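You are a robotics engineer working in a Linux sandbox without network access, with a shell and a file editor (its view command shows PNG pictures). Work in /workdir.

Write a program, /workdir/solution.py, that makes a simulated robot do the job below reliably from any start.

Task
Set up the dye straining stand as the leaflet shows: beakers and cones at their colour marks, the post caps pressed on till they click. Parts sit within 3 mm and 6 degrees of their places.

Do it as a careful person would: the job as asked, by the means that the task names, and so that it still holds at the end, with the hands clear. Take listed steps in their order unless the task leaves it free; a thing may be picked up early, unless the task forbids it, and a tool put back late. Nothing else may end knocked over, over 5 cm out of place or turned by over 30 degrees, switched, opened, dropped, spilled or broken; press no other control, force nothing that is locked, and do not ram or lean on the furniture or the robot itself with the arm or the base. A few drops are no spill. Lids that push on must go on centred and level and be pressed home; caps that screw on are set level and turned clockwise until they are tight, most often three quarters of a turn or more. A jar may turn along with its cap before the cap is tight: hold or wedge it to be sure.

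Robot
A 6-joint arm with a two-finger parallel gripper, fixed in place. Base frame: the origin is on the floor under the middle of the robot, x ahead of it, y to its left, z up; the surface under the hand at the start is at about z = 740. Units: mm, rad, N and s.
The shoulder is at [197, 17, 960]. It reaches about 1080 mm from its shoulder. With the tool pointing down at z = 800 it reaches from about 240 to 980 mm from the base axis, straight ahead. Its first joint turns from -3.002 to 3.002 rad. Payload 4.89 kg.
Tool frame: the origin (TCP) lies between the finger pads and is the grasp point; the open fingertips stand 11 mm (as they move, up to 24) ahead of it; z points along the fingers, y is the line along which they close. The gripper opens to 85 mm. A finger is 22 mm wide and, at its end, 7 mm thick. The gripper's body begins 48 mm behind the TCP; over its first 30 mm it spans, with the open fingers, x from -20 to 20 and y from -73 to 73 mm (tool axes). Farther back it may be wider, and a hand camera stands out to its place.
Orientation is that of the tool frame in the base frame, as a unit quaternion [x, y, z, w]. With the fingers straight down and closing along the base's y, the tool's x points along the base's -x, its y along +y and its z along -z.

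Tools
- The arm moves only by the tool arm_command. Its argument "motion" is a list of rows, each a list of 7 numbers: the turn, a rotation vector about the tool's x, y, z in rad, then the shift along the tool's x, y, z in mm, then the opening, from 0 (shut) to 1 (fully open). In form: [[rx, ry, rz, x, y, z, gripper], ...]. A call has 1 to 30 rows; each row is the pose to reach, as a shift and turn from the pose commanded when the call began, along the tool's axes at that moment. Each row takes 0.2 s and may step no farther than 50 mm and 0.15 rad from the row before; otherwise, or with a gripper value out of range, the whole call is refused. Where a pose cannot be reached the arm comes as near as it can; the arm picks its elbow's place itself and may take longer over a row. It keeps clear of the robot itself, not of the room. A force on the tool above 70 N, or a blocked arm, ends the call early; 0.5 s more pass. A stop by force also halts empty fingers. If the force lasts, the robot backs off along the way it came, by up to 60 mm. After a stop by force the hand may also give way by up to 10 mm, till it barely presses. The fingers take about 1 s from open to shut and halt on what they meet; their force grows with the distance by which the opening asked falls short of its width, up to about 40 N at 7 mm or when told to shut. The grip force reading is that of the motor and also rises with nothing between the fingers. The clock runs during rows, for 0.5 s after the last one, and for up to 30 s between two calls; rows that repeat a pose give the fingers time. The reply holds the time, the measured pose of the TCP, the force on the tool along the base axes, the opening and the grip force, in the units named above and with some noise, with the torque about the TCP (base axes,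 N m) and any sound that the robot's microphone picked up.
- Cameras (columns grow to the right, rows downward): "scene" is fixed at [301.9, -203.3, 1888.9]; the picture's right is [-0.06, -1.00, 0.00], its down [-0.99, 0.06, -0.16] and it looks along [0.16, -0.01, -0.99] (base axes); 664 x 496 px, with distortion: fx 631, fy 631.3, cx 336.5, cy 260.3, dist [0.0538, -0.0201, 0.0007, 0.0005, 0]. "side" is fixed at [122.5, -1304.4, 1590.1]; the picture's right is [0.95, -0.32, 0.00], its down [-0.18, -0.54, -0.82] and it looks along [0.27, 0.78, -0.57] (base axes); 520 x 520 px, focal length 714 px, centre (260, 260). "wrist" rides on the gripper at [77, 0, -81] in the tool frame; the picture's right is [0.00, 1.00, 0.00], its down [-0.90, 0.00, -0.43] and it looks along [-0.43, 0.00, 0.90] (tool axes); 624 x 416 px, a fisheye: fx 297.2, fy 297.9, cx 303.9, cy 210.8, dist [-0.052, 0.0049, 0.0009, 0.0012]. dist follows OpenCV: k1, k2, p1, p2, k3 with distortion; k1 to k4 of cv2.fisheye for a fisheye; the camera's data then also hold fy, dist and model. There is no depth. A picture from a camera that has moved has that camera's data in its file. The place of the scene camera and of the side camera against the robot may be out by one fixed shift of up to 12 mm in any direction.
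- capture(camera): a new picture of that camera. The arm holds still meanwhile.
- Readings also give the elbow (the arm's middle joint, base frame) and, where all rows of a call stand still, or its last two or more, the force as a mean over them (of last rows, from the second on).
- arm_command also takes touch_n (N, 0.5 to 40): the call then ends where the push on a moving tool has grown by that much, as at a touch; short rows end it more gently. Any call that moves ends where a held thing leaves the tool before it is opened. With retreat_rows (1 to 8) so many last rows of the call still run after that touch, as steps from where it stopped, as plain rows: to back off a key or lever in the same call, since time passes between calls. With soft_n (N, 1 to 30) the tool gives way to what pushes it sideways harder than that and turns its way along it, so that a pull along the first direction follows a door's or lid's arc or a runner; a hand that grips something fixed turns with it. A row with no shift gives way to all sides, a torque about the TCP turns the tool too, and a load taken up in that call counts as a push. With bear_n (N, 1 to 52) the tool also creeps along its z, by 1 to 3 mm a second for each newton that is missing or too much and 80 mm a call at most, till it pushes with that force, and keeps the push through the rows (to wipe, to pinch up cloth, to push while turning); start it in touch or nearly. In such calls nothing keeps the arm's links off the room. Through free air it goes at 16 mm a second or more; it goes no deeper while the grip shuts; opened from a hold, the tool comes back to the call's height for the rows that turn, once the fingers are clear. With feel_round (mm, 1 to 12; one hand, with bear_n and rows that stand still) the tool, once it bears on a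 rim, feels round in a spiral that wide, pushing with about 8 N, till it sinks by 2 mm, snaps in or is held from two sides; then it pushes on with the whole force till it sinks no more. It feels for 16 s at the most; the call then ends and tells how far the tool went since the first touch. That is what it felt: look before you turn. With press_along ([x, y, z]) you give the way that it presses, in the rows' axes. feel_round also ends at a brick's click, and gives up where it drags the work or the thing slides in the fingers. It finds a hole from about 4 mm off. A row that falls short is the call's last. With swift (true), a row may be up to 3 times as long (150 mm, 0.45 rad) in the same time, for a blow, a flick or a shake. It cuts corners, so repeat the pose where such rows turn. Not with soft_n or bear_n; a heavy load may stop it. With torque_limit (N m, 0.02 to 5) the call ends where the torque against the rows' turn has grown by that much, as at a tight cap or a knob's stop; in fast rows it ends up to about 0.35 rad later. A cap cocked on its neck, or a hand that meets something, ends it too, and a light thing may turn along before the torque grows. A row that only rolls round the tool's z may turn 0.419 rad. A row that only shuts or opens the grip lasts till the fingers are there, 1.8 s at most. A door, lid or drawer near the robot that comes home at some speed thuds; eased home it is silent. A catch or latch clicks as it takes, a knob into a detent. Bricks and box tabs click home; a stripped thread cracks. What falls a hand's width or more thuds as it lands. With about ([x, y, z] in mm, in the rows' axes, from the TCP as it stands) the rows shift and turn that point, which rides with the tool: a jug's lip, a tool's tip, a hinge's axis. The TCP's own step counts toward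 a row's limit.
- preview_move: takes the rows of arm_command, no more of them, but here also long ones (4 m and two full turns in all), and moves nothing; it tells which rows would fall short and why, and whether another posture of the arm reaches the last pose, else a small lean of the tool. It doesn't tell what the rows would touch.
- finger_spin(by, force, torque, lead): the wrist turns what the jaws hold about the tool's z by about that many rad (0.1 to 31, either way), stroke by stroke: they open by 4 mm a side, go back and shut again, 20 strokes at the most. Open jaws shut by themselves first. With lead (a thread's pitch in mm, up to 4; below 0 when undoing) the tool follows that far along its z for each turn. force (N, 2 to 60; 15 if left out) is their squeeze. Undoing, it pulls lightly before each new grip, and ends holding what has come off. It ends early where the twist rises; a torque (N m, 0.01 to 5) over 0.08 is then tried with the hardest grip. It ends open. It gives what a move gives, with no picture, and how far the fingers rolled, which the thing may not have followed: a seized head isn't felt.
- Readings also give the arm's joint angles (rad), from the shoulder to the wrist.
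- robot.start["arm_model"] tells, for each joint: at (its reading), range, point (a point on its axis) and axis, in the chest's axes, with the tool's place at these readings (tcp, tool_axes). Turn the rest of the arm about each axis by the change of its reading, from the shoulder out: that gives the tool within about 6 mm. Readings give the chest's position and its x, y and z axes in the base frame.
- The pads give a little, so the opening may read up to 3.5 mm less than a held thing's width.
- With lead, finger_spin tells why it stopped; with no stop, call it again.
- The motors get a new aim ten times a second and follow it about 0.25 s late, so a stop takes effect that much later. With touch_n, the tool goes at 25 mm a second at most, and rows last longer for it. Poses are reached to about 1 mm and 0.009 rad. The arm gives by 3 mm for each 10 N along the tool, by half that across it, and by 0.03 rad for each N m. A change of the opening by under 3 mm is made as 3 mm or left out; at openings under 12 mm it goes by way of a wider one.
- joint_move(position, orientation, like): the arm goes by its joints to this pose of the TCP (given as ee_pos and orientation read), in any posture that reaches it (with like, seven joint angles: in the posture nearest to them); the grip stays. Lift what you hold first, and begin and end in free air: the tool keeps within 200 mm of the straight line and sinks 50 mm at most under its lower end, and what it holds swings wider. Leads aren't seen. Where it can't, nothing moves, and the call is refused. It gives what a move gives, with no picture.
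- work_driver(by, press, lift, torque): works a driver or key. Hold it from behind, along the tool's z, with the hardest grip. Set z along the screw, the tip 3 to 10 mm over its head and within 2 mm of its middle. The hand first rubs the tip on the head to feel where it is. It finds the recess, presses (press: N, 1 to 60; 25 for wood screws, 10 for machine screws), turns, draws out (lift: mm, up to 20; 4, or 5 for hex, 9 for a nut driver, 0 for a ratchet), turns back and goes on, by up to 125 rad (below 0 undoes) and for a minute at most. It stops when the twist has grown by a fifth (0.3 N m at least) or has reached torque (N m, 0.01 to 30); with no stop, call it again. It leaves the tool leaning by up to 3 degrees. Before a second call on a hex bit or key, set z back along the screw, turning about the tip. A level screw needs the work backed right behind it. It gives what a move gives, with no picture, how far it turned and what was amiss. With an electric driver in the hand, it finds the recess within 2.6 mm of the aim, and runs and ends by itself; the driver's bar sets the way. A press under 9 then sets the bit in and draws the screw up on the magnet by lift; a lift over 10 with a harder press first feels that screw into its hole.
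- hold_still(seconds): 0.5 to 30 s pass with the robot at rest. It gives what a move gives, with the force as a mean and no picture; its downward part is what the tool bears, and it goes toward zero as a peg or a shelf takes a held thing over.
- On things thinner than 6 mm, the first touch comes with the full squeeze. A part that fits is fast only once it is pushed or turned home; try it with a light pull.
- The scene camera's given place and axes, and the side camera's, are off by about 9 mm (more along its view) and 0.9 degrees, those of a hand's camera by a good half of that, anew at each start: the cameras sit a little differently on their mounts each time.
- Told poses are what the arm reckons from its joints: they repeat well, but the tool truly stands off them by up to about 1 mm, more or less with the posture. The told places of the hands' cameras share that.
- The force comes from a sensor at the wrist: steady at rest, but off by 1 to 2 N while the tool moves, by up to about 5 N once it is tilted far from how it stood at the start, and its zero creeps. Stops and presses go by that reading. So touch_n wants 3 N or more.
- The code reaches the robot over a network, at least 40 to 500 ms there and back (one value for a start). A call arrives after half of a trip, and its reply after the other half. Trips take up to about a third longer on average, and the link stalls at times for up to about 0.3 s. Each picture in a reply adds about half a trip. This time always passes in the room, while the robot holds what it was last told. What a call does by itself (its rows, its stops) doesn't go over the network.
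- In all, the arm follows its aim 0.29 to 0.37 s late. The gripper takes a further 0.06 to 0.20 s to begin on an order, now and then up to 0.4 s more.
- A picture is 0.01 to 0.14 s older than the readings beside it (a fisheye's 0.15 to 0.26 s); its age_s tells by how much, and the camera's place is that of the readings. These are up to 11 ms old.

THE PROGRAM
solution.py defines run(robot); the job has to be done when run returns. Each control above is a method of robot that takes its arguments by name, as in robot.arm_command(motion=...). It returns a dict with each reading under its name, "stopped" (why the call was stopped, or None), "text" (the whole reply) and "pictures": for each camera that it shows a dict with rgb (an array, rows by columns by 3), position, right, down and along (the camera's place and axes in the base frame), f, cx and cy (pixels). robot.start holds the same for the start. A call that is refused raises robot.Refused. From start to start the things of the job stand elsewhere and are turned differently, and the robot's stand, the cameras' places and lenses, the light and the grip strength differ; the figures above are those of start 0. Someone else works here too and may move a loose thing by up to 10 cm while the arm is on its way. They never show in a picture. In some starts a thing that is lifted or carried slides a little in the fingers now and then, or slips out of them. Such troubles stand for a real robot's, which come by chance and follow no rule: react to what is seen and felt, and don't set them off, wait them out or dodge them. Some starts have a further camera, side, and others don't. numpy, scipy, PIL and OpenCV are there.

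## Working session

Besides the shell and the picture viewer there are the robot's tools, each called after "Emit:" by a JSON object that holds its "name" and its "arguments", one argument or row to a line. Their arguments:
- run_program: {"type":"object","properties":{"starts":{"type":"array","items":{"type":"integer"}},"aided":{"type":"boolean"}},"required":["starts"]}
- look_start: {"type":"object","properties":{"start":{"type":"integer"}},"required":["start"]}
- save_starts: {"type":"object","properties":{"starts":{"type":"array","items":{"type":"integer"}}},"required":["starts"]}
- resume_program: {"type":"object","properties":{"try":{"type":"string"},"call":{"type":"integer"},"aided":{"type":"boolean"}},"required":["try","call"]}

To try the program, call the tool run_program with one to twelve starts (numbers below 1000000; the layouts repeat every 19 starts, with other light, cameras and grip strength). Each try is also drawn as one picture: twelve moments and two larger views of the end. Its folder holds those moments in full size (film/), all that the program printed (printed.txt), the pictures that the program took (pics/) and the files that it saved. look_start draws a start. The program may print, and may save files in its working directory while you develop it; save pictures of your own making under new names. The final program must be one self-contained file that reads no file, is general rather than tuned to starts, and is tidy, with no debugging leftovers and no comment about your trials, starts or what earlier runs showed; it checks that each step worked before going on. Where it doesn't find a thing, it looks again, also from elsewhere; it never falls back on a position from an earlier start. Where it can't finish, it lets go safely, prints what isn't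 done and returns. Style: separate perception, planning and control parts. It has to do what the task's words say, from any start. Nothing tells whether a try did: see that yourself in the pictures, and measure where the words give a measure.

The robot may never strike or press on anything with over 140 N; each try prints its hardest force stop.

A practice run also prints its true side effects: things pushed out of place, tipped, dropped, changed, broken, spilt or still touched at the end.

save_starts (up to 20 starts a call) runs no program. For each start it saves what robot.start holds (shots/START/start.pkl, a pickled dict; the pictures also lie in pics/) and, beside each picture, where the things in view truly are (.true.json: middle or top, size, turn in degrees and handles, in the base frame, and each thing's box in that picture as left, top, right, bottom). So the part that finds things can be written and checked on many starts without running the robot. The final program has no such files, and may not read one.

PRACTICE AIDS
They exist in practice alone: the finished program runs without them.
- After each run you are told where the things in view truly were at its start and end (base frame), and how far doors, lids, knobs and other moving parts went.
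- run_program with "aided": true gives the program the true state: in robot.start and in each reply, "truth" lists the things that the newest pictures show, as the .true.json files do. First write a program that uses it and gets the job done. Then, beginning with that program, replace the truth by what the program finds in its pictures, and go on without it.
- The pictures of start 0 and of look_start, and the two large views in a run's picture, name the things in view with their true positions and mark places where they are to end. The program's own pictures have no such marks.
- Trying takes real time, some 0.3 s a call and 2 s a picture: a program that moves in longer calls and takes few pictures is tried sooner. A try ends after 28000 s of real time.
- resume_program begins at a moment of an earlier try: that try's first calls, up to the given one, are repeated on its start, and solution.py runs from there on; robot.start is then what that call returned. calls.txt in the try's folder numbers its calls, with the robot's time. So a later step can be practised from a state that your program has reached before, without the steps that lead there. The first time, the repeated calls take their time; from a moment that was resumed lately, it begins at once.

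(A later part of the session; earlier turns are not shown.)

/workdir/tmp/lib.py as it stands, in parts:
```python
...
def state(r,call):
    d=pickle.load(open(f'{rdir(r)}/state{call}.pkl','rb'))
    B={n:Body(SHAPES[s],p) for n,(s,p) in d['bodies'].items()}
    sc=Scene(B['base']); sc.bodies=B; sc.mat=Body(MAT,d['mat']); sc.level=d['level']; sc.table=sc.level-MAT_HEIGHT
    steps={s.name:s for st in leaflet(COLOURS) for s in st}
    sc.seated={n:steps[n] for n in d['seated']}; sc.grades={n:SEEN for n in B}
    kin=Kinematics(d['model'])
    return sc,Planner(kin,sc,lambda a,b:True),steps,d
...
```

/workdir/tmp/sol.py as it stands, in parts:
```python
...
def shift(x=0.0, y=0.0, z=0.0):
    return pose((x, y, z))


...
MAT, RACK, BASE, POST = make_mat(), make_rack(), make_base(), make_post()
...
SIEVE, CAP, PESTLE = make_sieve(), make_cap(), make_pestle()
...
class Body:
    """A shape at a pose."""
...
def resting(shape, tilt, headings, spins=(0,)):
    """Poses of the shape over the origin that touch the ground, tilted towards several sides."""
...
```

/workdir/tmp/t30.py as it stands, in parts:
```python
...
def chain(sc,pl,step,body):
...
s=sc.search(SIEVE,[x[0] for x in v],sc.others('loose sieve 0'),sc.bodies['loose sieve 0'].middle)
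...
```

```bash
cd /workdir; cat src/i_job.py
```

```text
# ======================================================================================
# Control: the job
# ======================================================================================

TABLE_HEIGHT = 740.0    # as the robot's description gives it, roughly
TRIES = 9               # for each step
PATIENCE = 3000.0       # s for the whole job


class Setback(Exception):
    """A step went wrong in a way that a fresh try may mend."""


class Job:
    """Works through the leaflet, looking before and after each step."""

    def __init__(self, robot):
        self.arm, self.kinematics = Arm(robot), Kinematics(robot.start)
        self.scene = self.planner = None
        self.stages = leaflet(COLOURS)
        self.held = None        # the part in the fingers, in the tool's frame
        self.held_view = None   # the last view in which it was measured
        self.origin = None      # the plan by which it was taken
        self.shunned = []       # tool poses at which a grip has failed

    @property
    def steps(self):
        return [step for stage in self.stages for step in stage]

    # Moving and looking

    def carried(self, tool):
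        return [self.held.at(tool @ self.held.pose)] if self.held else []

    def gripping(self):
        hold = HOLDS[self.held.shape]
        return -(5.8 if hold.soft else 3.5) < self.arm.opening - hold.width < 2.5

    def move(self, *targets, **options):
        """Moves the arm, and notices if the held part is lost on the way."""
        arrived = self.arm.move(*targets, **options)
        if self.held and not self.gripping():
            fallen, self.held = self.carried(self.arm.measured)[0], None
            self.scene.add_fallen(fallen)
            raise Setback(f"the {fallen.shape.name} slipped out of the fingers")
        return arrived

    def way_to(self, target):
        """A way for the tool. A part is not carried over the stand if the arm can take it round."""
        arm, planner = self.arm, self.planner
        if np.less(apart(arm.aim, target), (15, 12)).all():
            return [target]
        joints = arm.joints[self.kinematics.live]
        if self.held and (corners := planner.round_the_stand(arm.aim, target)):
            way = planner.route(arm.aim, joints, target, self.held, corners)
            if arm.could_follow(way):
                return way
        return planner.route(arm.aim, joints, target, self.held)

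    def allowed(self, first, last):
        return self.arm.could_follow(self.way_to(first) + [last])

    def travel(self, target):
        return self.move(*self.way_to(target), step=25 if self.held else 42)

    def look_from(self, place, height, yaw=0.0, pitch=5.0):
        """A view from above a place, or from as near to there as the arm reaches."""
        inward = unit((self.scene.base.middle - place) * (1, 1, 0))
        self.arm.grip = FULL_OPENING
        for k in range(8):
            target = pointing_down(*(place + 30 * k * inward)[:2], self.scene.level + height, yaw, pitch)
            target[2, 3] = max(target[2, 3], self.planner.safe_height(target, None))
            target = self.kinematics.eased(target)
            if self.kinematics.solve(target) is not None and self.allowed(target, target):
                self.travel(target)
                break
        return self.arm.look()

    def look_round(self, body):
        """Close views of a body from three sides."""
        return [self.look_from(body.middle, body.top - self.scene.level + 80, yaw) for yaw in (-100, 0, 100)]

    # Taking stock

    def find_stand(self):
        """Finds the base, and learns from several views of it how the camera sits on the hand."""
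        arm, level = self.arm, TABLE_HEIGHT + MAT_HEIGHT
        height = level + 320
        arm.grip = FULL_OPENING
        arm.move(shift(z=max(height - arm.aim[2, 3], 0)) @ arm.aim)
        for bearing, reach in product((-33, 0, -60, 30), (530, 680, 400)):
            arm.move(self.kinematics.eased(pointing_down(*apply(turn(Z, bearing), reach * X)[:2], height)))
            views = [arm.look()]
            base = find_base(views[0], level)
            if base:
                break
        else:
            raise Setback("the stand's base was not found")
        self.scene = Scene(base)
        self.planner = Planner(self.kinematics, self.scene, self.allowed)
        for yaw, pitch in ((0, -18), (0, 25), (80, 0), (-90, 0)):
            target = self.kinematics.eased(pointing_down(*base.middle[:2], self.scene.level + 190, yaw, pitch))
            if self.kinematics.solve(target) is not None:
                self.travel(target)
                views.append(arm.look())
        arm.mount, base = calibrate(base, views)
        colours = read_marks(base, views)
        self.stages = leaflet(colours)
        base = Body(make_base([CUES[colour] for colour in colours]), base.pose)
        arm.mount, base = calibrate(base, views)
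        self.scene = self.planner.scene = Scene(base)
        return views[0]

    def survey(self, overview=None):
        """Looks along the table till every part has been seen."""
        scene = self.scene
        for forward, sideways, yaw in ((-45, (-390, -195, 0, 195, 390), 0), (60, (480, 290, 90, -90, -290, -480), -25),
                                       (-130, (-480, -290, -90, 90, 290, 480), 25)):
            views = [self.look_from(scene.base.middle + (forward, y, 0), 260, yaw) for y in sideways]
            if scene.mat is None and overview:
                scene.find_mat([overview] + views)
            if not scene.add_parts(self.steps, views) or not scene.add_parts(self.steps, views, thorough=True):
                return

    def seek(self, name):
        """Looks for a loose part round about where it was. Tells whether it was found."""
        place, views = self.scene.bodies[name].middle, []
        for offset, yaw in (((0, 0, 0), 0), ((0, 90, 0), -50), ((0, -90, 0), 50), ((90, 0, 0), 0), ((-110, 0, 0), 0)):
            views.append(self.look_from(place + offset, 240, yaw))
            if self.scene.locate(name, views[-3:], thorough=len(views) > 1):
                return True
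        return False

    def study(self, name):
        """Measures a loose part closely from three sides. One that has gone is looked for all over the table."""
        scene = self.scene
        for _ in range(2):
            if scene.grades[name] == GUESSED and not self.seek(name):
                break
            if scene.study(name, self.look_round(scene.bodies[name])):
                return
            scene.grades[name] = GUESSED
        del scene.bodies[name]
        self.survey()

    def clear_doubts(self, shape):
        """Makes sure of the parts that have got away, and of the doubtful ones of that shape."""
        scene = self.scene
        if not scene.loose(shape):
            self.survey()
        for _ in range(2):
            for name in scene.loose():
                if scene.grades[name] == GUESSED or scene.bodies[name].shape is shape and scene.in_doubt(name):
                    self.study(name)

    # Picking up

    def choose(self, step):
        """A loose part for the step, a plan for it, and whether that leads straight to its seat. Or None."""
        scene = self.scene
        for name in sorted(scene.loose(step.shape), key=scene.urgency):
            if plan := self.planner.seating(name, scene.seat(step), self.shunned):
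                return name, plan, True
            if plan := self.planner.regrip(name, scene.seat(step), self.shunned):
                return name, plan, False
        return None

    def draw_clear(self, shape):
        """Draws a part that the fingers can't get round away from its neighbours, with a fingertip on top of it."""
        arm = self.arm
        for name in self.scene.loose(shape):
            self.scene.grades[name] = GUESSED
            if ends := self.planner.stroke(name):
                start, end = ends
                arm.set_grip(0)
                if self.travel(shift(z=40) @ start) and not arm.move(shift(z=-6) @ start, step=3, touch_n=3):
                    arm.bear(4, arm.rows_to([shift(z=arm.aim[2, 3] - end[2, 3]) @ end], step=5))
                arm.move(shift(z=40) @ arm.aim, step=8)
                return
        raise Setback(f"no {shape.name} was found that the hand can take")

    def approach(self, name, plan):
        """Stops above the part and measures it. Tells whether the plan still holds."""
        scene, body = self.scene, self.scene.bodies[name]
        self.arm.grip = FULL_OPENING
        if not self.travel(backed_off(plan.start @ plan.grip, body)):
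            self.shunned.append(plan.start @ plan.grip)
            raise Setback(f"the arm did not get to the {body.shape.name}")
        view = self.arm.look()
        scene.review(view, spared=name)
        if not scene.stayed(name, view) and not scene.locate(name, [view]):
            scene.grades[name] = GUESSED
        if scene.in_doubt(name):
            return False
        body = scene.bodies[name]
        start = like_pose(body, plan.start)
        distance, turning = apart(start, plan.start)
        plan.start, hand = start, Hand(plan.opening, HOLDS[body.shape].width)
        cost = self.planner.cost(start @ plan.grip, body, hand, scene.others(name))
        return distance < 12 and turning < 8 and cost < DEAREST

    def grasp(self, name, plan):
        arm, body = self.arm, self.scene.bodies[name]
        tool = plan.start @ plan.grip
        back = backed_off(tool, body)
        arm.grip = plan.opening
        arm.move(*[back] * 4)
        if arm.move(tool, step=5, touch_n=4) or apart(arm.aim, tool)[0] < 2.5:
            sunk = apply(inverse(tool), arm.measured[:3, 3])[2]
            arm.set_grip(HOLDS[body.shape].width - 8)
            self.held, self.held_view, self.origin = body.at(shift(z=-sunk) @ inverse(plan.grip)), None, plan
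            if self.gripping():
                del self.scene.bodies[name]
                self.watch_held()
                return
            self.held = None
            arm.set_grip(plan.opening)
        self.shunned.append(tool)
        self.scene.grades[name] = GUESSED
        arm.move(back, step=15)
        raise Setback(f"the fingers did not close on the {body.shape.name}")

    def lift(self):
        self.move(*self.planner.way_out(self.arm.aim, self.held), step=14)

    # Setting down

    def watch_held(self):
        """A view in which the held part has been measured anew."""
        view, hold = self.arm.look(), HOLDS[self.held.shape]
        squash = min(self.arm.opening / hold.width, 1) if hold.soft else 1
        sighting = fit_held(self.carried(view.tool)[0], view, self.scene.others(), squash, self.held_view)
        if sighting.support > 0.4:
            self.held = self.held.at(inverse(view.tool) @ sighting.body.pose)
        if sighting.support > 0.4 or not self.held_view:
            self.held_view = view
        return view

    def holding_at(self, at, rise=0.0):
        """The tool's pose that puts the held part at a pose, or that far above it."""
        return shift(z=rise) @ at @ inverse(self.held.pose)

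    def let_go(self, opening):
        """Opens the fingers and backs away. Returns the name of the part, which is loose again."""
        arm, body = self.arm, self.carried(self.arm.measured)[0]
        self.held = None
        arm.set_grip(opening)
        arm.move(backed_off(arm.aim, body), step=14)
        return self.scene.add(body, GUESSED)

    def set_down(self, goal, opening):
        """Sets the held part on the mat, softly."""
        self.lift()
        self.travel(self.holding_at(goal, 35))
        self.watch_held()
        if self.move(self.holding_at(goal, 30), self.holding_at(goal, 8), step=5, touch_n=5):
            self.move(self.holding_at(goal, -4), step=1, touch_n=3)
        return self.let_go(opening)

    def hover(self, step, goal, rise):
        """Takes the held part to that height over the mouth of its seat: up first, then across, then down."""
        target = self.holding_at(goal, step.entry + rise)
        climb = target[2, 3] - self.arm.aim[2, 3]
        corner = shift(z=climb) @ self.arm.aim if climb > 0 else shift(z=-climb) @ target
        if not self.move(corner, target, step=5, touch_n=6):
            raise Setback(f"the {step.name} could not be brought over its place")

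    def line_up(self, step, goal, views):
        """Brings the held part just above its seat, going by pictures of both. Returns the seat."""
        scene = self.scene
        for _ in range(4):
            views[1:] = [self.watch_held()]
            held = self.carried(views[-1].tool)
            scene.fit_stand(views, held)
            for name in step.holders:
                if name in scene.seated:
                    scene.fit_seated(name, views, held)
            goal = like_pose(Body(step.shape, scene.seat(step)), goal)
            self.hover(step, goal, 7)
            if np.less(apart(self.arm.aim, views[-1].tool), (1.5, 0.6)).all():
                break
        return goal

    def carry(self, step, goal):
        """Takes the held part to the stand and looks at both.

        It stops short with a flat part, which would hide the stand, and with one that need not pass over the stand.
        """
        self.lift()
        target = self.holding_at(goal, step.entry + 45)
        if step.shape.flat or self.planner.before_row(goal):
            target = self.planner.waiting_pose(target, self.held)
        if not self.travel(target):
            raise Setback(f"the {step.name} could not be carried to the stand")
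        view = self.watch_held()
        self.scene.review(view, self.carried(view.tool))
        self.scene.fit_stand([view], self.carried(view.tool))
        return view

    def insert(self, step, goal):
        """Lowers the held part into its seat, and tries a little to each side where it comes to rest too high."""
        views = [self.carry(step, goal)]
        goal = like_pose(Body(step.shape, self.scene.seat(step)), goal)
        above = self.holding_at(goal, step.entry + 45)
        if apart(self.arm.aim, above)[0] > (90 if self.planner.before_row(goal) else 15):
            self.travel(above)
        self.hover(step, goal, 7)
        for miss in (0 * X, X, -X, Y, -Y, 2 * X, -2 * X):
            goal = self.line_up(step, goal, views)
            aim = goal @ pose(1.2 * miss)
            if self.move(self.holding_at(aim, step.entry + 3), step=4, touch_n=5):
                self.move(self.holding_at(aim, -3), step=1.5, touch_n=5)
            if self.settled(step, goal):
                return
            self.move(shift(z=step.entry + 7 - self.height_over(goal)) @ self.arm.aim, step=5)
        raise Setback(f"the {step.name} would not go into its place")

    def height_over(self, goal):
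        return misfit(self.carried(self.arm.measured)[0], goal)[1]

    def settled(self, step, goal):
        """Whether the held part is down in its seat, or a cap well on its pin. One that sticks is eased down."""
        self.watch_held()
        before = step.entry
        while 2 < self.height_over(goal) < before - 1:
            before = self.height_over(goal)
            self.arm.bear(9, [self.arm.aim] * 6, soft_n=2)
            self.watch_held()
        return self.height_over(goal) < (6 if step.shape is CAP else 3)

    def press_cap(self, step):
        """Presses a cap on with the shut fingertips, harder if need be, till it clicks."""
        arm = self.arm
        crown = apply(self.scene.seat(step), CAP.height * Z)
        tool = pointing_down(*crown + fingertip(0) * Z, heading(-arm.aim[:3, 0]))
        above = shift(z=25) @ tool
        arm.set_grip(0)
        self.travel(above)
        for force in (34, 42, 50):
            if not arm.move(shift(z=-4) @ tool, step=3, touch_n=4):
                arm.bear(force, [arm.aim] * 8)
            arm.move(above, step=6)
            if arm.clicked:
                return
        raise Setback(f"the {step.name} did not click")

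    def verify(self, step, name):
        """Checks that the part is in its seat: a cap by its click, any other by sight."""
        scene = self.scene
        if step.shape is CAP:
            self.press_cap(step)
        self.arm.set_grip(FULL_OPENING)
        for closely in (False, True):
            views = self.look_round(Body(step.shape, scene.seat(step))) if closely else [self.arm.look()]
            scene.fit_stand(views)
            if step.shape is CAP or scene.sits(name, step, views):
                scene.count_in(name, step, views)
                return
        raise Setback(f"the {step.name} does not sit in its place")

    # The whole job

    def out_of_time(self):
        return self.arm.reading["time"] > PATIENCE

    def attempt(self, step):
        self.arm.clicked = False
        for _ in range(8):
            if self.out_of_time():
                break
            self.clear_doubts(step.shape)
            if name := self.scene.lying_in(step):
                self.verify(step, name)
                return
            choice = self.choose(step)
            if choice is None:
                self.draw_clear(step.shape)
                continue
            name, plan, final = choice
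            if self.approach(name, plan):
                self.grasp(name, plan)
                if final:
                    self.insert(step, plan.goal)
                    self.verify(step, self.let_go(plan.opening))
                    return
                self.set_down(plan.goal, plan.opening)
        raise Setback(f"the {step.name} could not be taken the right way up")

    def put_back(self):
        """Frees the hand of a part that could not be seated."""
        while self.held:
            try:
                self.set_down(self.origin.start, self.origin.opening)
            except Setback as setback:
                print(f"Setback: {setback}.")

    def undone(self, steps):
        return [step for step in steps if self.scene is None or step.name not in self.scene.seated]

    def build(self):
        """Goes through the stages in their order. Within one, a step that has failed twice waits for the others."""
        failures = Counter()
        while steps := next(filter(None, map(self.undone, self.stages)), None):
            step = min(steps, key=lambda step: failures[step.name] // 2)
            if failures[step.name] == TRIES or self.out_of_time():
                return
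            try:
                self.attempt(step)
            except Setback as setback:
                print(f"Setback: {setback}.")
                failures[step.name] += 1
                self.put_back()
                self.inspect()
            else:
                if not self.undone(self.steps):
                    self.inspect()

    def inspect(self):
        """Looks the stand over. A part that has left its seat is struck off, to be looked for and fitted again."""
        scene, views = self.scene, []
        missed = [name for name in scene.seated if scene.bodies[name].shape is not CAP]
        for x, yaw in ((-90, 0), (90, 0), (-60, 60), (60, -60)):
            if missed:
                views.append(self.look_from(apply(scene.base.pose, (x, 0, 0)), 270, yaw))
            if missed and len(views) % 2 == 0:
                scene.fit_stand(views)
                missed = [name for name in missed if scene.has_left(name, views[-2:])]
        for name in missed:
            print(f"Setback: the {name} is no longer seen in its place.")
            del scene.seated[name]
            scene.add(scene.bodies.pop(name), GUESSED)

    def run(self):
        try:
            self.survey(self.find_stand())
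            self.build()
        except (Setback, self.arm.robot.Refused) as trouble:
            print(f"Gave up: {trouble}.")
            self.put_back()
        self.arm.move(shift(z=60) @ self.arm.aim)
        undone = ", ".join(step.name for step in self.undone(self.steps))
        print(f"Not done: {undone}." if undone else "The stand is set up.")


def run(robot):
    Job(robot).run()
```

```bash
cd /workdir; cat src/g_plan.py
```

```text
# ======================================================================================
# Planning
# ======================================================================================

FULL_OPENING = 85.0
STEEPEST = 58.0                 # degrees that the tool may lean
FLATTEST = 80.0                 # and that it may lean to tip over a part that stands on its head
LEAN_BACK = 0.17                # rad that the upper arm may lean back, into room that no camera shows
DEAREST, NO_WAY = 90.0, np.inf  # the highest cost of a plan worth trying, and that of one that can't be


@dataclass
class Hold:
    """How a shape is taken."""
    width: float            # between the pads
    height: float           # of the grip on the shape
    depth: float            # how far the tips reach past that
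    steepest: float = 33    # the most that the tool may lean as it seats the part
    soft: bool = False      # whether it gives in the grip
    spare: tuple = ()       # other heights of the same width, for a part that lies cramped


HOLDS = {PLATE: Hold(58, 6, 3.5), BRIDGE: Hold(58, 6, 3.5), POST: Hold(22, 86, 10, spare=(99, 60, 30)),
         SIEVE: Hold(56.2, 16.5, 4.5, spare=(12,)), CAP: Hold(22, 8.5, 5.5, steepest=15), PESTLE: Hold(17.6, 78, 9),
         **{shape: Hold(48, 44, 10, steepest=20, spare=(29, 14)) for shape in BEAKERS.values()},
         **{shape: Hold(56.2, 61, 5.5, soft=True, spare=(56,)) for shape in CONES.values()}}


@dataclass
class Plan:
    """A part's way from where it is to a goal, in one grip."""
    grip: np.ndarray      # the tool's pose on the part
    start: np.ndarray     # the part's pose now
    goal: np.ndarray      # its pose when it is let go
    opening: float        # of the fingers as they come and go
    cost: float


class Kinematics:
    """The arm's joints, as the robot describes them."""

    def __init__(self, start):
        model = {key: np.array(value, float) for key, value in start["arm_model"].items()}
        chest = pose(start["chest position"], np.array(start["chest axes"]).T)
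        self.live = np.ptp(model["range"], axis=1) > 0
        self.home, self.limits = model["at"][self.live], model["range"][self.live]
        self.points = apply(chest, model["point"][self.live])
        self.axes = unit(model["axis"][self.live]) @ chest[:3, :3].T
        self.tool = chest @ pose(model["tcp"], Rotation.from_matrix(model["tool_axes"].T).as_matrix())

    def chain(self, joints):
        """The joints' places and axes, and the tool's pose."""
        frame, points, axes = np.eye(4), [], []
        for point, axis, change in zip(self.points, self.axes, joints - self.home):
            points.append(apply(frame, point))
            axes.append(frame[:3, :3] @ axis)
            frame = frame @ nudged(np.eye(4), np.append(0 * Z, change * axis), point)
        return np.array(points), np.array(axes), frame @ self.tool

    def reach(self, target):
        """The joint angles for a pose in the arm's usual posture, or None."""
        joints = self.home.copy()
        joints[0] += np.radians(heading(target[:3, 3] - self.points[0]) - heading(self.tool[:3, 3] - self.points[0]))
        joints[5] += joints[0] - self.home[0] + np.radians(heading(self.tool[:3, 1]) - heading(target[:3, 1]))
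        for _ in range(16):
            points, axes, tool = self.chain(joints)
            error = np.append((target - tool)[:3, 3] / 300, rotation_vector(target @ inverse(tool)))
            if np.linalg.norm(error) < 2e-3:
                joints[5] = (joints[5] + np.pi) % (2 * np.pi) - np.pi
                return joints if (self.spare(joints)[:5] > 0).all() else None
            rates = np.vstack([np.cross(axes, tool[:3, 3] - points).T / 300, axes.T])
            change = rates.T @ np.linalg.solve(rates @ rates.T + 1e-3 * np.eye(6), error)
            joints += change / max(1, np.abs(change).max() / 0.5)
            joints[2] = max(joints[2], self.limits[2, 0])
        return None

    def spare(self, joints):
        return np.minimum(joints - self.limits[:, 0], self.limits[:, 1] - joints)

    def solve(self, target):
        """The joint angles for a pose, if they keep well within their limits."""
        joints = self.reach(target)
        easy = joints is not None and (self.spare(joints) > (0.1, 0.1, 0.06, 0.1, 0.1, 0.17)).all() and joints[2] > 0.25
        return joints if easy else None

    def eased(self, tool):
        """The pose with the wrist swung, and then moved, till the arm neither leans back nor is stretched out."""
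        offset = (tool[:3, 3] - self.points[0]) * (1, 1, 0)
        way = unit(offset) * (1 if np.linalg.norm(offset) < 650 else -1)
        for k in range(36):
            step = np.append(12 * max(k - 12, 0) * way, np.radians(2.5 * min(k, 12)) * np.cross(Z, way))
            at = nudged(tool, step, tool[:3, 3])
            joints = self.reach(at)
            if joints is not None and joints[1] > -LEAN_BACK and joints[2] > 0.25:
                return at
        return tool

    def upper_arm_end(self, joints):
        """Where the upper arm, which stands to the left of the forearm, meets the elbow's axis."""
        points, axes, _ = self.chain(joints)
        return points[2] - axes[2] * (axes[2] @ (points[2] - points[1]))

    def links(self, joints):
        """Points along the forearm and the wrist."""
        points = self.chain(joints)[0][2:]
        return np.linspace(points[:-1], points[1:], 6).reshape(-1, 3)


class Hand:
    """The room that the hand takes at some openings."""

    def __init__(self, *openings):
        self.opening = max(openings)
        boxes = sorted(HAND_BODY + [box for opening in openings for box in finger_boxes(opening)],
                       key=lambda box: -box[0][2])
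        self.middles, self.halves = (np.array(part, np.float32) for part in zip(*boxes))
        self.outline = (self.middles[:, None] + self.halves[:, None] * BOX_OUTLINE).reshape(-1, 3)

    def gap(self, tool, points):
        """The least distance to the points, if it is under 25 mm. The search ends at the first plain clash."""
        points = apply(inverse(tool), points).astype(np.float32)
        points = points[(np.abs(points[:, 0]) < 130) & (np.abs(points[:, 1]) < 100) & (points[:, 2] < 50)]
        least = 25.0
        for middle, half in zip(self.middles, self.halves):
            near = np.abs(points[:, 1:] - middle[1:]) < half[1:] + max(least, 0)
            least = box_distance(points[near[:, 0] & near[:, 1]], middle, half).min(initial=least)
            if least < -1.5:
                break
        return least


WHOLE_HAND = Hand(20, FULL_OPENING)


def pointing_down(x, y, z, yaw=0.0, pitch=0.0):
    return shift(x, y, z) @ turn(Z, yaw) @ turn(Y, 180 + pitch)


def lean(tool):
    """How far the fingers point off straight down, for one pose or many."""
    return np.degrees(np.arccos(np.clip(-tool[..., 2, 2], -1, 1)))


def backed_off(tool, body):
    """The pose back along the tool's axis where the fingers are well above the body."""
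    tip = apply(tool, fingertip(20) * Z)[2]
    return tool @ shift(z=-max(body.top + 28 - tip, 55) / max(-tool[2, 2], 0.75))


def spun_poses(body):
    """The poses in which the body looks the same; for a round one, 24 with some y axes level."""
    at, count = body.pose, body.shape.symmetry or 24
    if not body.shape.symmetry:
        slope = at[2, :2] if 3 < angle(body.axis, Z) < 177 else at[0, :2]
        at = at @ turn(Z, heading(slope))
    return [at @ turn(Z, 360 * k / count) for k in range(count)]


class Planner:
    """Chooses grips and ways that the arm can reach and that keep the hand off everything else."""

    def __init__(self, kinematics, scene, allowed):
        """Allowed asks the robot whether a pose keeps the arm clear of its own body."""
        self.kinematics, self.scene, self.allowed = kinematics, scene, allowed
        self.arm_costs = {}     # by rounded tool pose, for the part at hand

    @property
    def left_limit(self):
        """How far to the left the upper arm may swing: little past its shoulder, or past the mat's end."""
        return max(160.0, (self.scene.mat or self.scene.base).skin[:, 1].max() + 90)

    def usable(self, poses, grip, hand, steepest):
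        """Those of a part's poses in which the hand on it neither leans too far nor touches the mat or the table."""
        tools = poses @ grip
        keep = (lean(tools) <= steepest) & (np.abs(tools[:, 2, 1]) < 0.36)
        points = hand.outline @ tools[keep, :3, :3].transpose(0, 2, 1) + tools[keep, None, :3, 3]
        return poses[keep][(points[..., 2] - self.scene.ground(points, margin=4)).min(axis=1) > 2.1]

    def leaflet_cost(self, points, radius=0.0):
        """The leaflet leans back behind the mat, and the arm had better stay in front of it."""
        if self.scene.mat is None:
            return 0.0
        along, behind = self.scene.behind_mat(points)
        height = points[:, 2] - self.scene.table
        depth = (behind + radius - 0.4 * height) * (along < LEAFLET_HALF) * (height < 260 + radius)
        return 0.03 * np.max(depth, initial=0) ** 2

    def cost(self, tool, body, hand, others, bound=NO_WAY):
        """What speaks against the hand coming to this pose on the body and leaving it again."""
        cost = 0.25 * lean(tool) + self.leaflet_cost(apply(tool, hand.outline))
        key = (*np.round(tool[:3, 3] / 6), *np.round(20 * tool[:3, 1:3]).ravel())
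        if cost + self.arm_costs.get(key, 0) >= bound:
            return NO_WAY
        near = [other for other in others if other.near(tool[:3, 3], 190)]
        points = np.concatenate([other.skin for other in near] + [np.zeros((1, 3))])
        back = backed_off(tool, body)
        gap = hand.gap(shift(z=9) @ tool, points)
        cost += 0.25 * max(0.0, 11 - gap) ** 2
        if cost >= bound or gap < 1.5 or hand.gap(tool, points) < 1.0 or hand.gap(tool, body.skin) < -1.5:
            return NO_WAY
        if lean(tool) > 5 and min(hand.gap(between(tool, back, share), points) for share in (0.3, 0.6, 1)) < 3:
            return NO_WAY
        if key not in self.arm_costs:
            self.arm_costs[key] = self.arm_cost(tool, back, others)
        return cost + self.arm_costs[key]

    def arm_cost(self, tool, back, others):
        """What speaks against the arm's postures at a pose, backed off from it and lifted from it."""
        postures = []
        for at in (tool, back, shift(z=65) @ tool):
            postures.append(self.kinematics.solve(at))
            if postures[-1] is None:
                return NO_WAY
        links = self.kinematics.links(postures[0])
        room = min([links[:, 2].min() - self.scene.level] + [other.distance(links).min() for other in others])
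        _, shoulders, elbows, _, _, rolls = np.array(postures).T
        if room < 72 or np.ptp(rolls) > 1:
            return NO_WAY
        cost = 0.3 * abs(rolls[0]) + 12 * max(0.0, 0.6 - elbows.min()) + self.leaflet_cost(links, 60)
        cost += 300 * max(0.0, -LEAN_BACK - shoulders.min())
        cost += 2 * max(0.0, max(self.kinematics.upper_arm_end(joints)[1] for joints in postures) - self.left_limit)
        return cost if cost > DEAREST or elbows.max() < 2.4 or self.allowed(back, tool @ shift(z=6)) else NO_WAY

    @staticmethod
    def grips(body):
        """The tool's poses on a part, each with the hand as it opens and a price for departing from the plain grip."""
        shape, hold, out = body.shape, HOLDS[body.shape], []
        hands = {gap: Hand(hold.width + 2 * gap, hold.width) for gap in (7, 3.5)}
        tilts = np.arange(-30, 31, 6) if shape.flat else np.arange(-174, 181, 6)
        eases = np.arange(0, hold.depth + 0.6, 1.5)[:5]
        heights = (hold.height, *(hold.spare if angle(body.axis, Z) > 30 else ()))
        for tilt, ease, along, height in product(tilts, eases, (0, 37, -37) if shape.flat else (0,), heights):
            for side in (0, 2, -2, 4, -4, 6, -6) if abs(np.sin(np.radians(tilt))) > 0.4 else (0,):
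                tip = hold.depth - ease - fingertip(hold.width)
                grip = shift(along, 0, height) @ turn(Y, 180 + tilt) @ shift(side, 0, tip)
                price = 1.5 * ease + 0.3 * abs(side) + 0.12 * abs(along) + 0.15 * abs(height - hold.height)
                out += [(price + 2 * (7 - gap), grip, hand) for gap, hand in hands.items()]
        return out

    def can_take(self, body, others):
        """Whether the hand gets round a part at all."""
        poses = np.array(spun_poses(body))
        return any(price + self.cost(at @ grip, body.at(at), hand, others, DEAREST - price) < DEAREST
                   for price, grip, hand in sorted(self.grips(body), key=lambda option: option[0])
                   for at in self.usable(poses, grip, hand, STEEPEST))

    def transfer(self, body, others, goals, steepest=(STEEPEST, STEEPEST), shunned=()):
        """The best plan that takes a part to one of the goal poses, or None.

        Steepest limits the tool's lean at both ends. Shunned tool poses have failed before.
        """
        ends = np.array(spun_poses(body)), np.array(goals).reshape(-1, 4, 4)

        def best_of(poses, grip, hand, bound):
            best = (bound, None)
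            for at in poses:
                tool = at @ grip
                doubt = 8.0 * sum(np.less(apart(tool, failed), (25, 25)).all() for failed in shunned)
                cost = doubt + self.cost(tool, body.at(at), hand, others, best[0] - doubt)
                best = (cost, at) if cost < best[0] else best
            return best

        options = [(price, *(lean(poses @ grip).min(initial=180) for poses in ends), grip, hand)
                   for price, grip, hand in self.grips(body)]
        best, plan = DEAREST, None
        for price, first, second, grip, hand in sorted(options, key=lambda o: o[0] + 0.25 * (o[1] + o[2])):
            if price + 0.25 * (first + second) >= best - 1.5:
                break
            if first > steepest[0] or second > steepest[1]:
                continue
            firsts, seconds = (self.usable(poses, grip, hand, limit) for poses, limit in zip(ends, steepest))
            if len(firsts) and len(seconds):
                taking, start = best_of(firsts, grip, hand, best - price - 0.25 * second)
                if start is not None:
                    leaving, goal = best_of(seconds, grip, hand, best - price - taking)
                    if goal is not None:
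                        best = price + taking + leaving
                        plan = Plan(grip, start, goal, hand.opening, best)
        return plan

    def free_spots(self, others):
        """Places on the mat with room around them, the best first."""
        frame = (self.scene.mat or self.scene.base).pose
        grid = np.array([(x, y, 0) for x in range(-380, 381, 20) for y in range(-100, 101, 20)], float)
        spots = apply(frame, grid) * (1, 1, 0) + self.scene.level * Z
        room = np.min([other.distance(spots + rise * Z) for other in others for rise in (10, 50)], axis=0)
        reach = np.linalg.norm(spots[:, :2] - self.kinematics.points[0, :2], axis=1)
        merit = np.minimum(room, 120) - 0.3 * np.abs(reach - 480) - 0.2 * np.abs(grid[:, 1])
        chosen = []
        for k in np.argsort(-merit):
            if room[k] > 45 and all(np.linalg.norm(spots[k] - spot) > 70 for spot in chosen):
                chosen.append(spots[k])
        return chosen[:5]

    def placings(self, shape, tilt, spot, others):
        """The poses in which a part could rest at a spot, on the mat and clear of the others."""
        poses = resting(shape, tilt, 12, (0, 180)) if tilt else resting(shape, 0, 24)
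        bodies = [Body(shape, pose(spot) @ at) for at in poses]
        return [body.pose for body in bodies
                if self.scene.gap(body, others) > 12 and self.scene.ground(body.skin).min() == self.scene.level]

    def seating(self, name, seat, shunned):
        """A plan that takes a part straight to its seat."""
        body, self.arm_costs = self.scene.bodies[name], {}
        limits = (STEEPEST, HOLDS[body.shape].steepest)
        return self.transfer(body, self.scene.others(name), spun_poses(body.at(seat)), limits, shunned)

    def regrip(self, name, seat, shunned):
        """A plan that sets a part down where it can be taken better.

        That is upright, or else on its side and turned so that it can be raised from there.
        """
        body, others = self.scene.bodies[name], self.scene.others(name)
        if not self.can_take(body, others):
            return None
        shape, spots = body.shape, self.free_spots(others)

        def uprights(spot):
            return [] if shape.hanging else self.placings(shape, 0, spot, others)

        def best_lying(spot):
            ends = [(at, STEEPEST) for at in uprights(spot)[:1]] + [(seat, HOLDS[shape].steepest)] * bool(shape.hanging)
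            lying = self.placings(shape, shape.lying, spot, others)
            plans = [self.transfer(body.at(at), others, lying, (limit, STEEPEST)) for at, limit in ends]
            return [at for plan in plans if plan and plan.cost < 60 for at in spun_poses(body.at(plan.goal))]

        def any_lying(spot):
            return self.placings(shape, shape.lying, spot, others)

        ways = [(uprights, STEEPEST), (best_lying, STEEPEST), (any_lying, STEEPEST), (any_lying, FLATTEST)]
        for (goals, limit), spot in product(ways[:1] if shape.flat else ways, spots):
            if plan := self.transfer(body, others, goals(spot), (STEEPEST, limit), shunned):
                return plan
        return None

    def escapes(self, body, others):
        """Level shifts that would bring a part to where the hand gets round it from above, the best first."""
        scene, poses, plain, out = self.scene, np.array(spun_poses(body)), {}, []
        for _, grip, hand in sorted(self.grips(body), key=lambda option: option[0]):
            for tool in self.usable(poses, grip, hand, 5) @ grip:
                plain.setdefault((round(grip[2, 3] / 15), round(grip[0, 3] / 30), heading(tool[:3, 1]) // 30),
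                                 (tool, hand))
        points = np.concatenate([other.skin for other in others])
        tight, ground = min(scene.gap(body, others), 3), scene.ground(body.skin).mean()
        for way in circle(24):
            clash = 0.0
            for distance in range(9, 127, 9):
                moved = body.at(pose(distance * way) @ body.pose)
                gap = min(scene.gap(moved, others), 20)
                clash = max(clash, tight - gap)
                if clash > 6 or abs(scene.ground(moved.skin).mean() - ground) > 2:
                    break
                room = max((hand.gap(pose(distance * way) @ tool, points) for tool, hand in plain.values()), default=0)
                out.append((min(room, 10) + 0.2 * gap - 2 * clash - 0.03 * distance, distance * way))
        return [offset for _, offset in sorted(out, key=lambda option: -option[0])]

    def stroke(self, name):
        """The tool's poses at both ends of a stroke with which the shut fingertips draw a low part into the open.

        A round part rolls under them, so they go twice as far across it, and it must not get past their edge.
        """
        body, others, hand = self.scene.bodies[name], self.scene.others(name), Hand(0)
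        if angle(body.axis, Z) < 30 and body.shape.height > 25:
            return None
        crest = body.skin[body.skin[:, 2] > body.top - 2]
        touch = crest[np.linalg.norm(crest - body.middle, axis=1).argmin()] + fingertip(0) * Z
        rolls = not body.shape.symmetry and 30 < angle(body.axis, Z) < 150
        across = unit(np.cross(Z, body.axis)) if rolls else 0 * X
        for offset in [offset for offset in self.escapes(body, others) if abs(offset @ across) < 19][:25]:
            rolled = (offset @ across) * across
            starts = [pointing_down(*touch - rolled / 2, yaw) for yaw in range(-180, 180, 15)]
            strokes = [(start, pose(offset + rolled) @ start) for start in starts if abs(rolled @ start[:3, 1]) < 12]
            costs = [max(self.cost(shift(z=2) @ between(*ends, share), body, hand, others) for share in (0, 0.5, 1))
                     for ends in strokes]
            if min(costs) < DEAREST:
                return strokes[np.argmin(costs)]
        return None

    def way_out(self, tool, held):
        """Poses that lift a part in the fingers. One that lies under something is first drawn aside."""
        others = [other for other in self.scene.others() if other.near(tool[:3, 3], 190 + held.shape.radius)]
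        points = np.concatenate([other.skin for other in others] + [np.zeros((1, 3))])
        hand = Hand(HOLDS[held.shape].width)

        def room(aside):
            offsets = np.vstack([np.linspace(0.2 * aside, aside, 5) + 4 * Z, aside + np.outer(range(8, 61, 4), Z)])
            tools = [pose(offset) @ tool for offset in offsets]
            return min(min(self.scene.gap(held.at(at @ held.pose), others), hand.gap(at, points)) for at in tools)

        if room(0 * Z) > -1.2:
            return [shift(z=60) @ tool]
        asides = [0 * Z] + [distance * way for distance in (12, 25, 40, 60, 80) for way in circle(16)]
        aside = max(asides, key=lambda aside: min(room(aside), 4) - 0.03 * np.linalg.norm(aside))
        return [pose(offset) @ tool for offset in (4 * Z, aside + 4 * Z, aside + 60 * Z)]

    @property
    def front(self):
        """The level direction across the stand that points to the robot's side of it."""
        across = unit(self.scene.base.pose[:3, 1] * (1, 1, 0))
        return across * np.sign(across @ (self.kinematics.points[0] - self.scene.base.middle))

    def before_row(self, seat):
        """Whether a seat lies on the robot's side of the row, where a part can come in low."""
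        return (seat[:3, 3] - apply(self.scene.base.pose, ROW * Y)) @ self.front > 30

    def waiting_pose(self, tool, held):
        """The pose drawn back to the front of the stand, as low as is safe there."""
        tool = pose(60 * self.front) @ tool
        tool[2, 3] = self.safe_height(tool, held)
        return self.kinematics.eased(tool)

    def round_the_stand(self, start, target):
        """The corners of a way that passes in front of the stand, if the straight way runs far over it."""
        frame = self.scene.base.pose
        ends = apply(inverse(frame), [start[:3, 3], target[:3, 3]]) * (1, 1, 0)
        over = (np.abs(np.linspace(*ends, 50)[:, :2]) < BASE_HALF).all(axis=1)
        if over.mean() * np.linalg.norm(ends[1] - ends[0]) < 100:
            return []
        front = np.sign(self.front @ frame[:3, 1])
        end, lane = BASE_HALF + 45

        def to_lane(along, across, _):
            if front * across > lane - 15:
                return []
            if abs(along) < end and front * across > -BASE_HALF[1]:
                return [(along, front * lane, 0)]
            beside = np.sign(along) * end
            return [(beside, across, 0)] * int(abs(along) < end) + [(beside, front * lane, 0)]

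        return [apply(frame, corner)[:2] for corner in to_lane(*ends[0]) + to_lane(*ends[1])[::-1]]

    def safe_height(self, tool, held):
        """The tool's height at which the hand and what it holds pass over everything near.

        A part is carried low, where a fall does least harm. Loose things get a wide berth, as they may be moved.
        """
        scene, low = self.scene, held and lean(tool) < 25
        outline = np.concatenate([WHOLE_HAND.outline] + ([held.skin[::7]] if held else [])) @ tool[:3, :3].T
        floors, loose = np.full(len(outline), scene.level + (25 if low else 60)), scene.loose()
        for name, body in scene.bodies.items():
            if body.near(np.append(tool[:2, 3], body.middle[2]), 190 + (held.shape.radius if held else 0)):
                below = [(outline + tool[:3, 3]) * (1, 1, 0) + z * Z for z in (body.middle[2], body.top - 3)]
                over = body.distance(below).min(axis=0) < (135 if name in loose else 45) if low else slice(None)
                floors[over] = np.maximum(floors[over], body.top)
        return (floors - outline[:, 2]).max() + (32 if held else 22)

    def route(self, start, joints, target, held=None, corners=()):
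        """Poses that lead up, across at a safe height and down to the target."""
        goal = self.kinematics.solve(target)
        turning = apart(start, target)[1] if goal is None else np.degrees(np.abs(goal - joints).max())
        track = np.array([start[:2, 3], *corners, target[:2, 3]])
        gone = np.append(0, np.cumsum(np.linalg.norm(np.diff(track, axis=0), axis=1) + 1e-6))
        count = int(max(gone[-1] / 40, turning / 15)) + 1
        way = []
        for share in np.linspace(0, 1, count + 1):
            at = between(start, target, share)
            if goal is not None and 0 < share < 1:
                at[:3, :3] = self.kinematics.chain(joints + share * (goal - joints))[2][:3, :3]
            at[:2, 3] = [np.interp(share * gone[-1], gone, values) for values in track.T]
            at[2, 3] = self.safe_height(at, held)
            at[2, 3] = self.safe_height(self.kinematics.eased(at), held)
            way.append(at)
        heights = np.maximum([at[2, 3] for at in way], min(start[2, 3], target[2, 3]))
        for k, at in enumerate(way):
            at[2, 3] = max(heights - 50 * np.maximum(np.abs(np.arange(count + 1) - k) - 0.75, 0))
        way[0][2, 3], way[-1][2, 3] = max(way[0][2, 3], start[2, 3]), max(way[-1][2, 3], target[2, 3])
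        return [self.kinematics.eased(at) for at in way] + [target]
```

```bash
cd /workdir/tmp; cat t30.py; timeout 500 python3 t30.py 2>&1 | tail -40
```

```text
from lib import *
def show(tag,p,t):
    print('  ',tag,'%.1fs'%(time.time()-t),p and ('cost %.0f lean %.0f/%.0f grip z %.0f open %.0f -> %s'%(p.cost,lean(p.start@p.grip),lean(p.goal@p.grip),apply(p.grip,fingertip(p.opening-10)*Z)[2],p.opening,P(p.goal))),flush=True)
def chain(sc,pl,step,body):
    for n in sc.loose(step.shape): del sc.bodies[n]
    n=sc.add(body,STUDIED); seat=sc.base.pose@step.seat; print(step.name,P(body.pose))
    for k in range(4):
        t=time.time(); p=pl.seating(n,seat,[]); show('seat',p,t)
        if p: break
        t=time.time(); p=pl.regrip(n,seat,[]); show('regrip',p,t)
        if not p: break
        sc.bodies[n]=sc.at_rest(sc.bodies[n].at(p.goal),p.goal[:3,3]+1e4*Z)
sc,pl,steps,d=state('015_start5',945)
st=steps['sieve for the teal cone']
v=[load('015_start5',k) for k in (216,217,218)]
s=sc.search(SIEVE,[x[0] for x in v],sc.others('loose sieve 0'),sc.bodies['loose sieve 0'].middle)
chain(sc,pl,st,s.body)
for xy in ((420,-350),(480,-520),(400,-150)):
    chain(sc,pl,st,Body(SIEVE,shift(*xy,sc.level)@resting(SIEVE,180,1)[0]))
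sc,pl,steps,d=state('015_start5',795)
for xy in ((420,-350),(400,-150)):
    chain(sc,pl,steps['yellow cone'],Body(CONES['yellow'],shift(*xy,sc.level)@resting(CONES['yellow'],180,1)[0]))
sc,pl,steps,d=state('015_start5',459)
for xy in ((420,-350),(560,80)):
    chain(sc,pl,steps['yellow beaker'],Body(BEAKERS['yellow'],shift(*xy,sc.level)@resting(BEAKERS['yellow'],180,1)[0]))
sieve for the teal cone (528.4 -351.1 762.9 | yaw -74.4 tilt 35.9)
   seat 2.2s cost 12 lean 19/18 grip z 14 open 70 -> (553.0 -263.2 884.9 | yaw -45.0 tilt 0.2)
sieve for the teal cone (420.0 -350.0 769.4 | yaw 180.0 tilt 180.0)
   seat 0.1s None
   regrip 4.0s cost 37 lean 48/72 grip z 9 open 70 -> (505.3 198.3 769.5 | yaw 60.0 tilt 60.0)
   seat 0.3s cost 0 lean 0/0 grip z 13 open 70 -> (553.0 -263.2 884.9 | yaw -45.0 tilt 0.2)
sieve for the teal cone (480.0 -520.0 769.4 | yaw 180.0 tilt 180.0)
   seat 0.1s None
   regrip 3.9s cost 37 lean 48/72 grip z 9 open 70 -> (505.3 198.3 769.5 | yaw 60.0 tilt 60.0)
   seat 0.3s cost 0 lean 0/0 grip z 13 open 70 -> (553.0 -263.2 884.9 | yaw -45.0 tilt 0.2)
sieve for the teal cone (400.0 -150.0 769.4 | yaw 180.0 tilt 180.0)
   seat 0.1s None
   regrip 3.9s cost 37 lean 48/72 grip z 9 open 70 -> (505.3 198.3 769.5 | yaw 60.0 tilt 60.0)
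   seat 0.3s cost 0 lean 0/0 grip z 13 open 70 -> (553.0 -263.2 884.9 | yaw -45.0 tilt 0.2)
yellow cone (420.0 -350.0 817.4 | yaw 180.0 tilt 180.0)
   seat 0.2s None
   regrip 4.8s cost 31 lean 48/67 grip z 58 open 70 -> (527.9 206.1 751.9 | yaw 30.0 tilt 65.0)
   seat 1.0s cost 18 lean 35/30 grip z 59 open 70 -> (551.3 -115.1 826.0 | yaw -75.0 tilt 0.2)
yellow cone (400.0 -150.0 817.4 | yaw 180.0 tilt 180.0)
   seat 0.2s None
   regrip 4.8s cost 31 lean 48/67 grip z 58 open 70 -> (527.9 206.1 751.9 | yaw 30.0 tilt 65.0)
   seat 0.9s cost 18 lean 35/30 grip z 59 open 70 -> (551.3 -115.1 826.0 | yaw -75.0 tilt 0.2)
yellow beaker (420.0 -350.0 806.4 | yaw 180.0 tilt 180.0)
   seat 0.2s None
   regrip 3.4s cost 27 lean 42/50 grip z 37 open 62 -> (386.3 164.4 772.3 | yaw 150.0 tilt 90.0)
   seat 0.2s None
   regrip 0.5s cost 23 lean 54/36 grip z 36 open 62 -> (400.8 189.5 748.4 | yaw -15.0 tilt 0.0)
   seat 0.3s cost 0 lean 0/0 grip z 35 open 62 -> (551.7 -115.2 770.3 | yaw -60.0 tilt 0.2)
yellow beaker (560.0 80.0 806.4 | yaw 180.0 tilt 180.0)
   seat 0.2s None
   regrip 3.0s cost 27 lean 42/50 grip z 37 open 62 -> (386.3 164.4 772.3 | yaw 150.0 tilt 90.0)
   seat 0.2s None
   regrip 0.5s cost 23 lean 54/36 grip z 36 open 62 -> (400.8 189.5 748.4 | yaw -15.0 tilt 0.0)
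   seat 0.3s cost 0 lean 0/0 grip z 35 open 62 -> (551.7 -115.2 770.3 | yaw -60.0 tilt 0.2)
```

```bash
cd /workdir/tmp; cat > t43.py <<'E'
exec(open('t30.py').read().split("sc,pl,steps,d=state")[0])
sc,pl,steps,d=state('015_start5',459)
print(list(steps))
cap=[s for s in steps.values() if s.shape is CAP][0]; post=[s for s in steps.values() if s.shape is POST][0]
pest=[s for s in steps.values() if s.shape is PESTLE][0]
for st,tilts in ((cap,(0,CAP.lying,180)),(post,(POST.lying,180)),(pest,(PESTLE.lying,))):
  for tilt in tilts:
    for xy,k in (((420,-350),0),((400,-150),1),((560,80),2)):
        at=resting(st.shape,tilt,3)[k] if tilt not in (0,180) else resting(st.shape,tilt,1)[0]
        chain(sc,pl,st,Body(st.shape,shift(*xy,sc.level)@at))
E
timeout 550 python3 t43.py 2>&1 | cut -c1-120 | tail -90
```

```text
first cap (564.5 87.8 759.2 | yaw -120.0 tilt 90.0)
   seat 0.1s None
   regrip 3.6s cost 9 lean 15/0 grip z 8 open 36 -> (396.3 181.7 759.2 | yaw 12.2 tilt 90.0)
   seat 0.1s None
   regrip 0.5s cost 32 lean 54/36 grip z 9 open 36 -> (400.8 189.5 748.4 | yaw -15.0 tilt 0.0)
   seat 0.3s cost 3 lean 0/0 grip z 3 open 36 -> (551.6 -61.2 877.8 | yaw -45.0 tilt 0.2)
first cap (420.0 -350.0 766.4 | yaw 180.0 tilt 180.0)
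   seat 0.1s None
   regrip 7.6s cost 33 lean 42/48 grip z 8 open 36 -> (406.9 -461.5 759.2 | yaw 61.1 tilt 90.0)
   seat 0.1s None
   regrip 0.5s cost 32 lean 54/36 grip z 9 open 36 -> (400.8 189.5 748.4 | yaw -15.0 tilt 0.0)
   seat 0.3s cost 3 lean 0/0 grip z 3 open 36 -> (551.6 -61.2 877.8 | yaw -45.0 tilt 0.2)
first cap (400.0 -150.0 766.4 | yaw 180.0 tilt 180.0)
   seat 0.1s None
   regrip 9.9s cost 33 lean 48/42 grip z 7 open 36 -> (406.9 -461.5 759.2 | yaw -137.8 tilt 90.0)
   seat 0.1s None
   regrip 0.5s cost 32 lean 54/36 grip z 9 open 36 -> (400.8 189.5 748.4 | yaw -15.0 tilt 0.0)
   seat 0.3s cost 3 lean 0/0 grip z 3 open 36 -> (551.6 -61.2 877.8 | yaw -45.0 tilt 0.2)
first cap (560.0 80.0 766.4 | yaw 180.0 tilt 180.0)
   seat 0.1s None
   regrip 5.9s cost 35 lean 48/42 grip z 7 open 36 -> (406.9 -461.5 759.2 | yaw -137.8 tilt 90.0)
   seat 0.1s None
   regrip 0.5s cost 32 lean 54/36 grip z 9 open 36 -> (400.8 189.5 748.4 | yaw -15.0 tilt 0.0)
   seat 0.3s cost 3 lean 0/0 grip z 3 open 36 -> (551.6 -61.2 877.8 | yaw -45.0 tilt 0.2)
first post (353.0 -350.0 759.4 | yaw 0.0 tilt 90.0)
   seat 0.3s None
   regrip 2.8s cost 51 lean 36/54 grip z 21 open 36 -> (601.5 111.4 748.4 | yaw -120.0 tilt 0.0)
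   seat 5.7s None
   regrip 0.2s cost 0 lean 0/0 grip z 76 open 36 -> (601.5 111.4 748.4 | yaw 0.0 tilt 0.0)
   seat 4.5s None
   regrip 0.3s cost 0 lean 0/0 grip z 76 open 36 -> (601.5 111.4 748.4 | yaw 0.0 tilt 0.0)
   seat 4.5s None
   regrip 0.3s cost 0 lean 0/0 grip z 76 open 36 -> (601.5 111.4 748.4 | yaw 0.0 tilt 0.0)
first post (433.5 -208.0 759.4 | yaw 120.0 tilt 90.0)
   seat 0.3s None
   regrip 7.4s cost 68 lean 36/54 grip z 22 open 29 -> (601.5 111.4 748.4 | yaw 60.0 tilt 0.0)
   seat 5.7s None
   regrip 0.2s cost 0 lean 0/0 grip z 76 open 36 -> (601.5 111.4 748.4 | yaw 0.0 tilt 0.0)
   seat 4.6s None
   regrip 0.3s cost 0 lean 0/0 grip z 76 open 36 -> (601.5 111.4 748.4 | yaw 0.0 tilt 0.0)
   seat 4.4s None
   regrip 0.3s cost 0 lean 0/0 grip z 76 open 36 -> (601.5 111.4 748.4 | yaw 0.0 tilt 0.0)
first post (593.5 138.0 759.4 | yaw -120.0 tilt 90.0)
   seat 0.3s None
   regrip 13.9s cost 18 lean 0/0 grip z 26 open 36 -> (568.0 53.3 759.4 | yaw -148.9 tilt 90.0)
   seat 0.3s None
   regrip 2.0s cost 34 lean 36/54 grip z 51 open 36 -> (601.5 111.4 748.4 | yaw -75.0 tilt 0.0)
   seat 4.9s None
   regrip 0.2s cost 0 lean 0/0 grip z 76 open 36 -> (601.5 111.4 748.4 | yaw 0.0 tilt 0.0)
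   seat 4.1s None
   regrip 0.2s cost 0 lean 0/0 grip z 76 open 36 -> (601.5 111.4 748.4 | yaw 0.0 tilt 0.0)
first post (420.0 -350.0 882.4 | yaw 180.0 tilt 180.0)
   seat 0.3s None
   regrip 10.4s cost 29 lean 48/42 grip z 95 open 36 -> (406.9 -537.5 759.4 | yaw -118.9 tilt 90.0)
   seat 0.3s None
   regrip 0.8s cost 30 lean 48/42 grip z 77 open 36 -> (601.5 111.4 748.4 | yaw 0.0 tilt 0.0)
   seat 4.4s None
   regrip 0.2s cost 0 lean 0/0 grip z 76 open 36 -> (601.5 111.4 748.4 | yaw 0.0 tilt 0.0)
   seat 4.5s None
   regrip 0.3s cost 0 lean 0/0 grip z 76 open 36 -> (601.5 111.4 748.4 | yaw 0.0 tilt 0.0)
first post (400.0 -150.0 882.4 | yaw 180.0 tilt 180.0)
   seat 0.3s None
   regrip 10.2s cost 29 lean 48/42 grip z 95 open 36 -> (406.9 -537.5 759.4 | yaw -118.9 tilt 90.0)
   seat 0.3s None
   regrip 0.7s cost 30 lean 48/42 grip z 77 open 36 -> (601.5 111.4 748.4 | yaw 0.0 tilt 0.0)
   seat 4.0s None
   regrip 0.2s cost 0 lean 0/0 grip z 76 open 36 -> (601.5 111.4 748.4 | yaw 0.0 tilt 0.0)
   seat 4.1s None
   regrip 0.2s cost 0 lean 0/0 grip z 76 open 36 -> (601.5 111.4 748.4 | yaw 0.0 tilt 0.0)
first post (560.0 80.0 882.4 | yaw 180.0 tilt 180.0)
   seat 0.3s None
   regrip 8.6s cost 32 lean 36/54 grip z 93 open 36 -> (406.9 -537.5 759.4 | yaw -118.9 tilt 90.0)
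   seat 0.3s None
   regrip 0.7s cost 30 lean 48/42 grip z 77 open 36 -> (601.5 111.4 748.4 | yaw 0.0 tilt 0.0)
   seat 4.0s None
   regrip 0.2s cost 0 lean 0/0 grip z 76 open 36 -> (601.5 111.4 748.4 | yaw 0.0 tilt 0.0)
   seat 3.9s None
   regrip 0.2s cost 0 lean 0/0 grip z 76 open 36 -> (601.5 111.4 748.4 | yaw 0.0 tilt 0.0)
pestle (374.0 -350.0 760.0 | yaw 0.0 tilt 90.0)
   seat 0.1s None
   regrip 15.2s cost 24 lean 15/0 grip z 78 open 32 -> (401.5 63.5 760.0 | yaw 42.2 tilt 90.0)
   seat 0.1s None
   regrip 0.2s cost 25 lean 54/36 grip z 67 open 32 -> (562.3 31.0 748.4 | yaw -15.0 tilt 0.0)
   seat 0.3s cost 0 lean 0/0 grip z 69 open 32 -> (499.2 -307.7 754.4 | yaw -45.0 tilt 0.2)
pestle (423.0 -189.8 760.0 | yaw 120.0 tilt 90.0)
   seat 0.1s None
   regrip 2.0s None
pestle (583.0 119.8 760.0 | yaw -120.0 tilt 90.0)
   seat 0.1s None
   regrip 3.3s None
```

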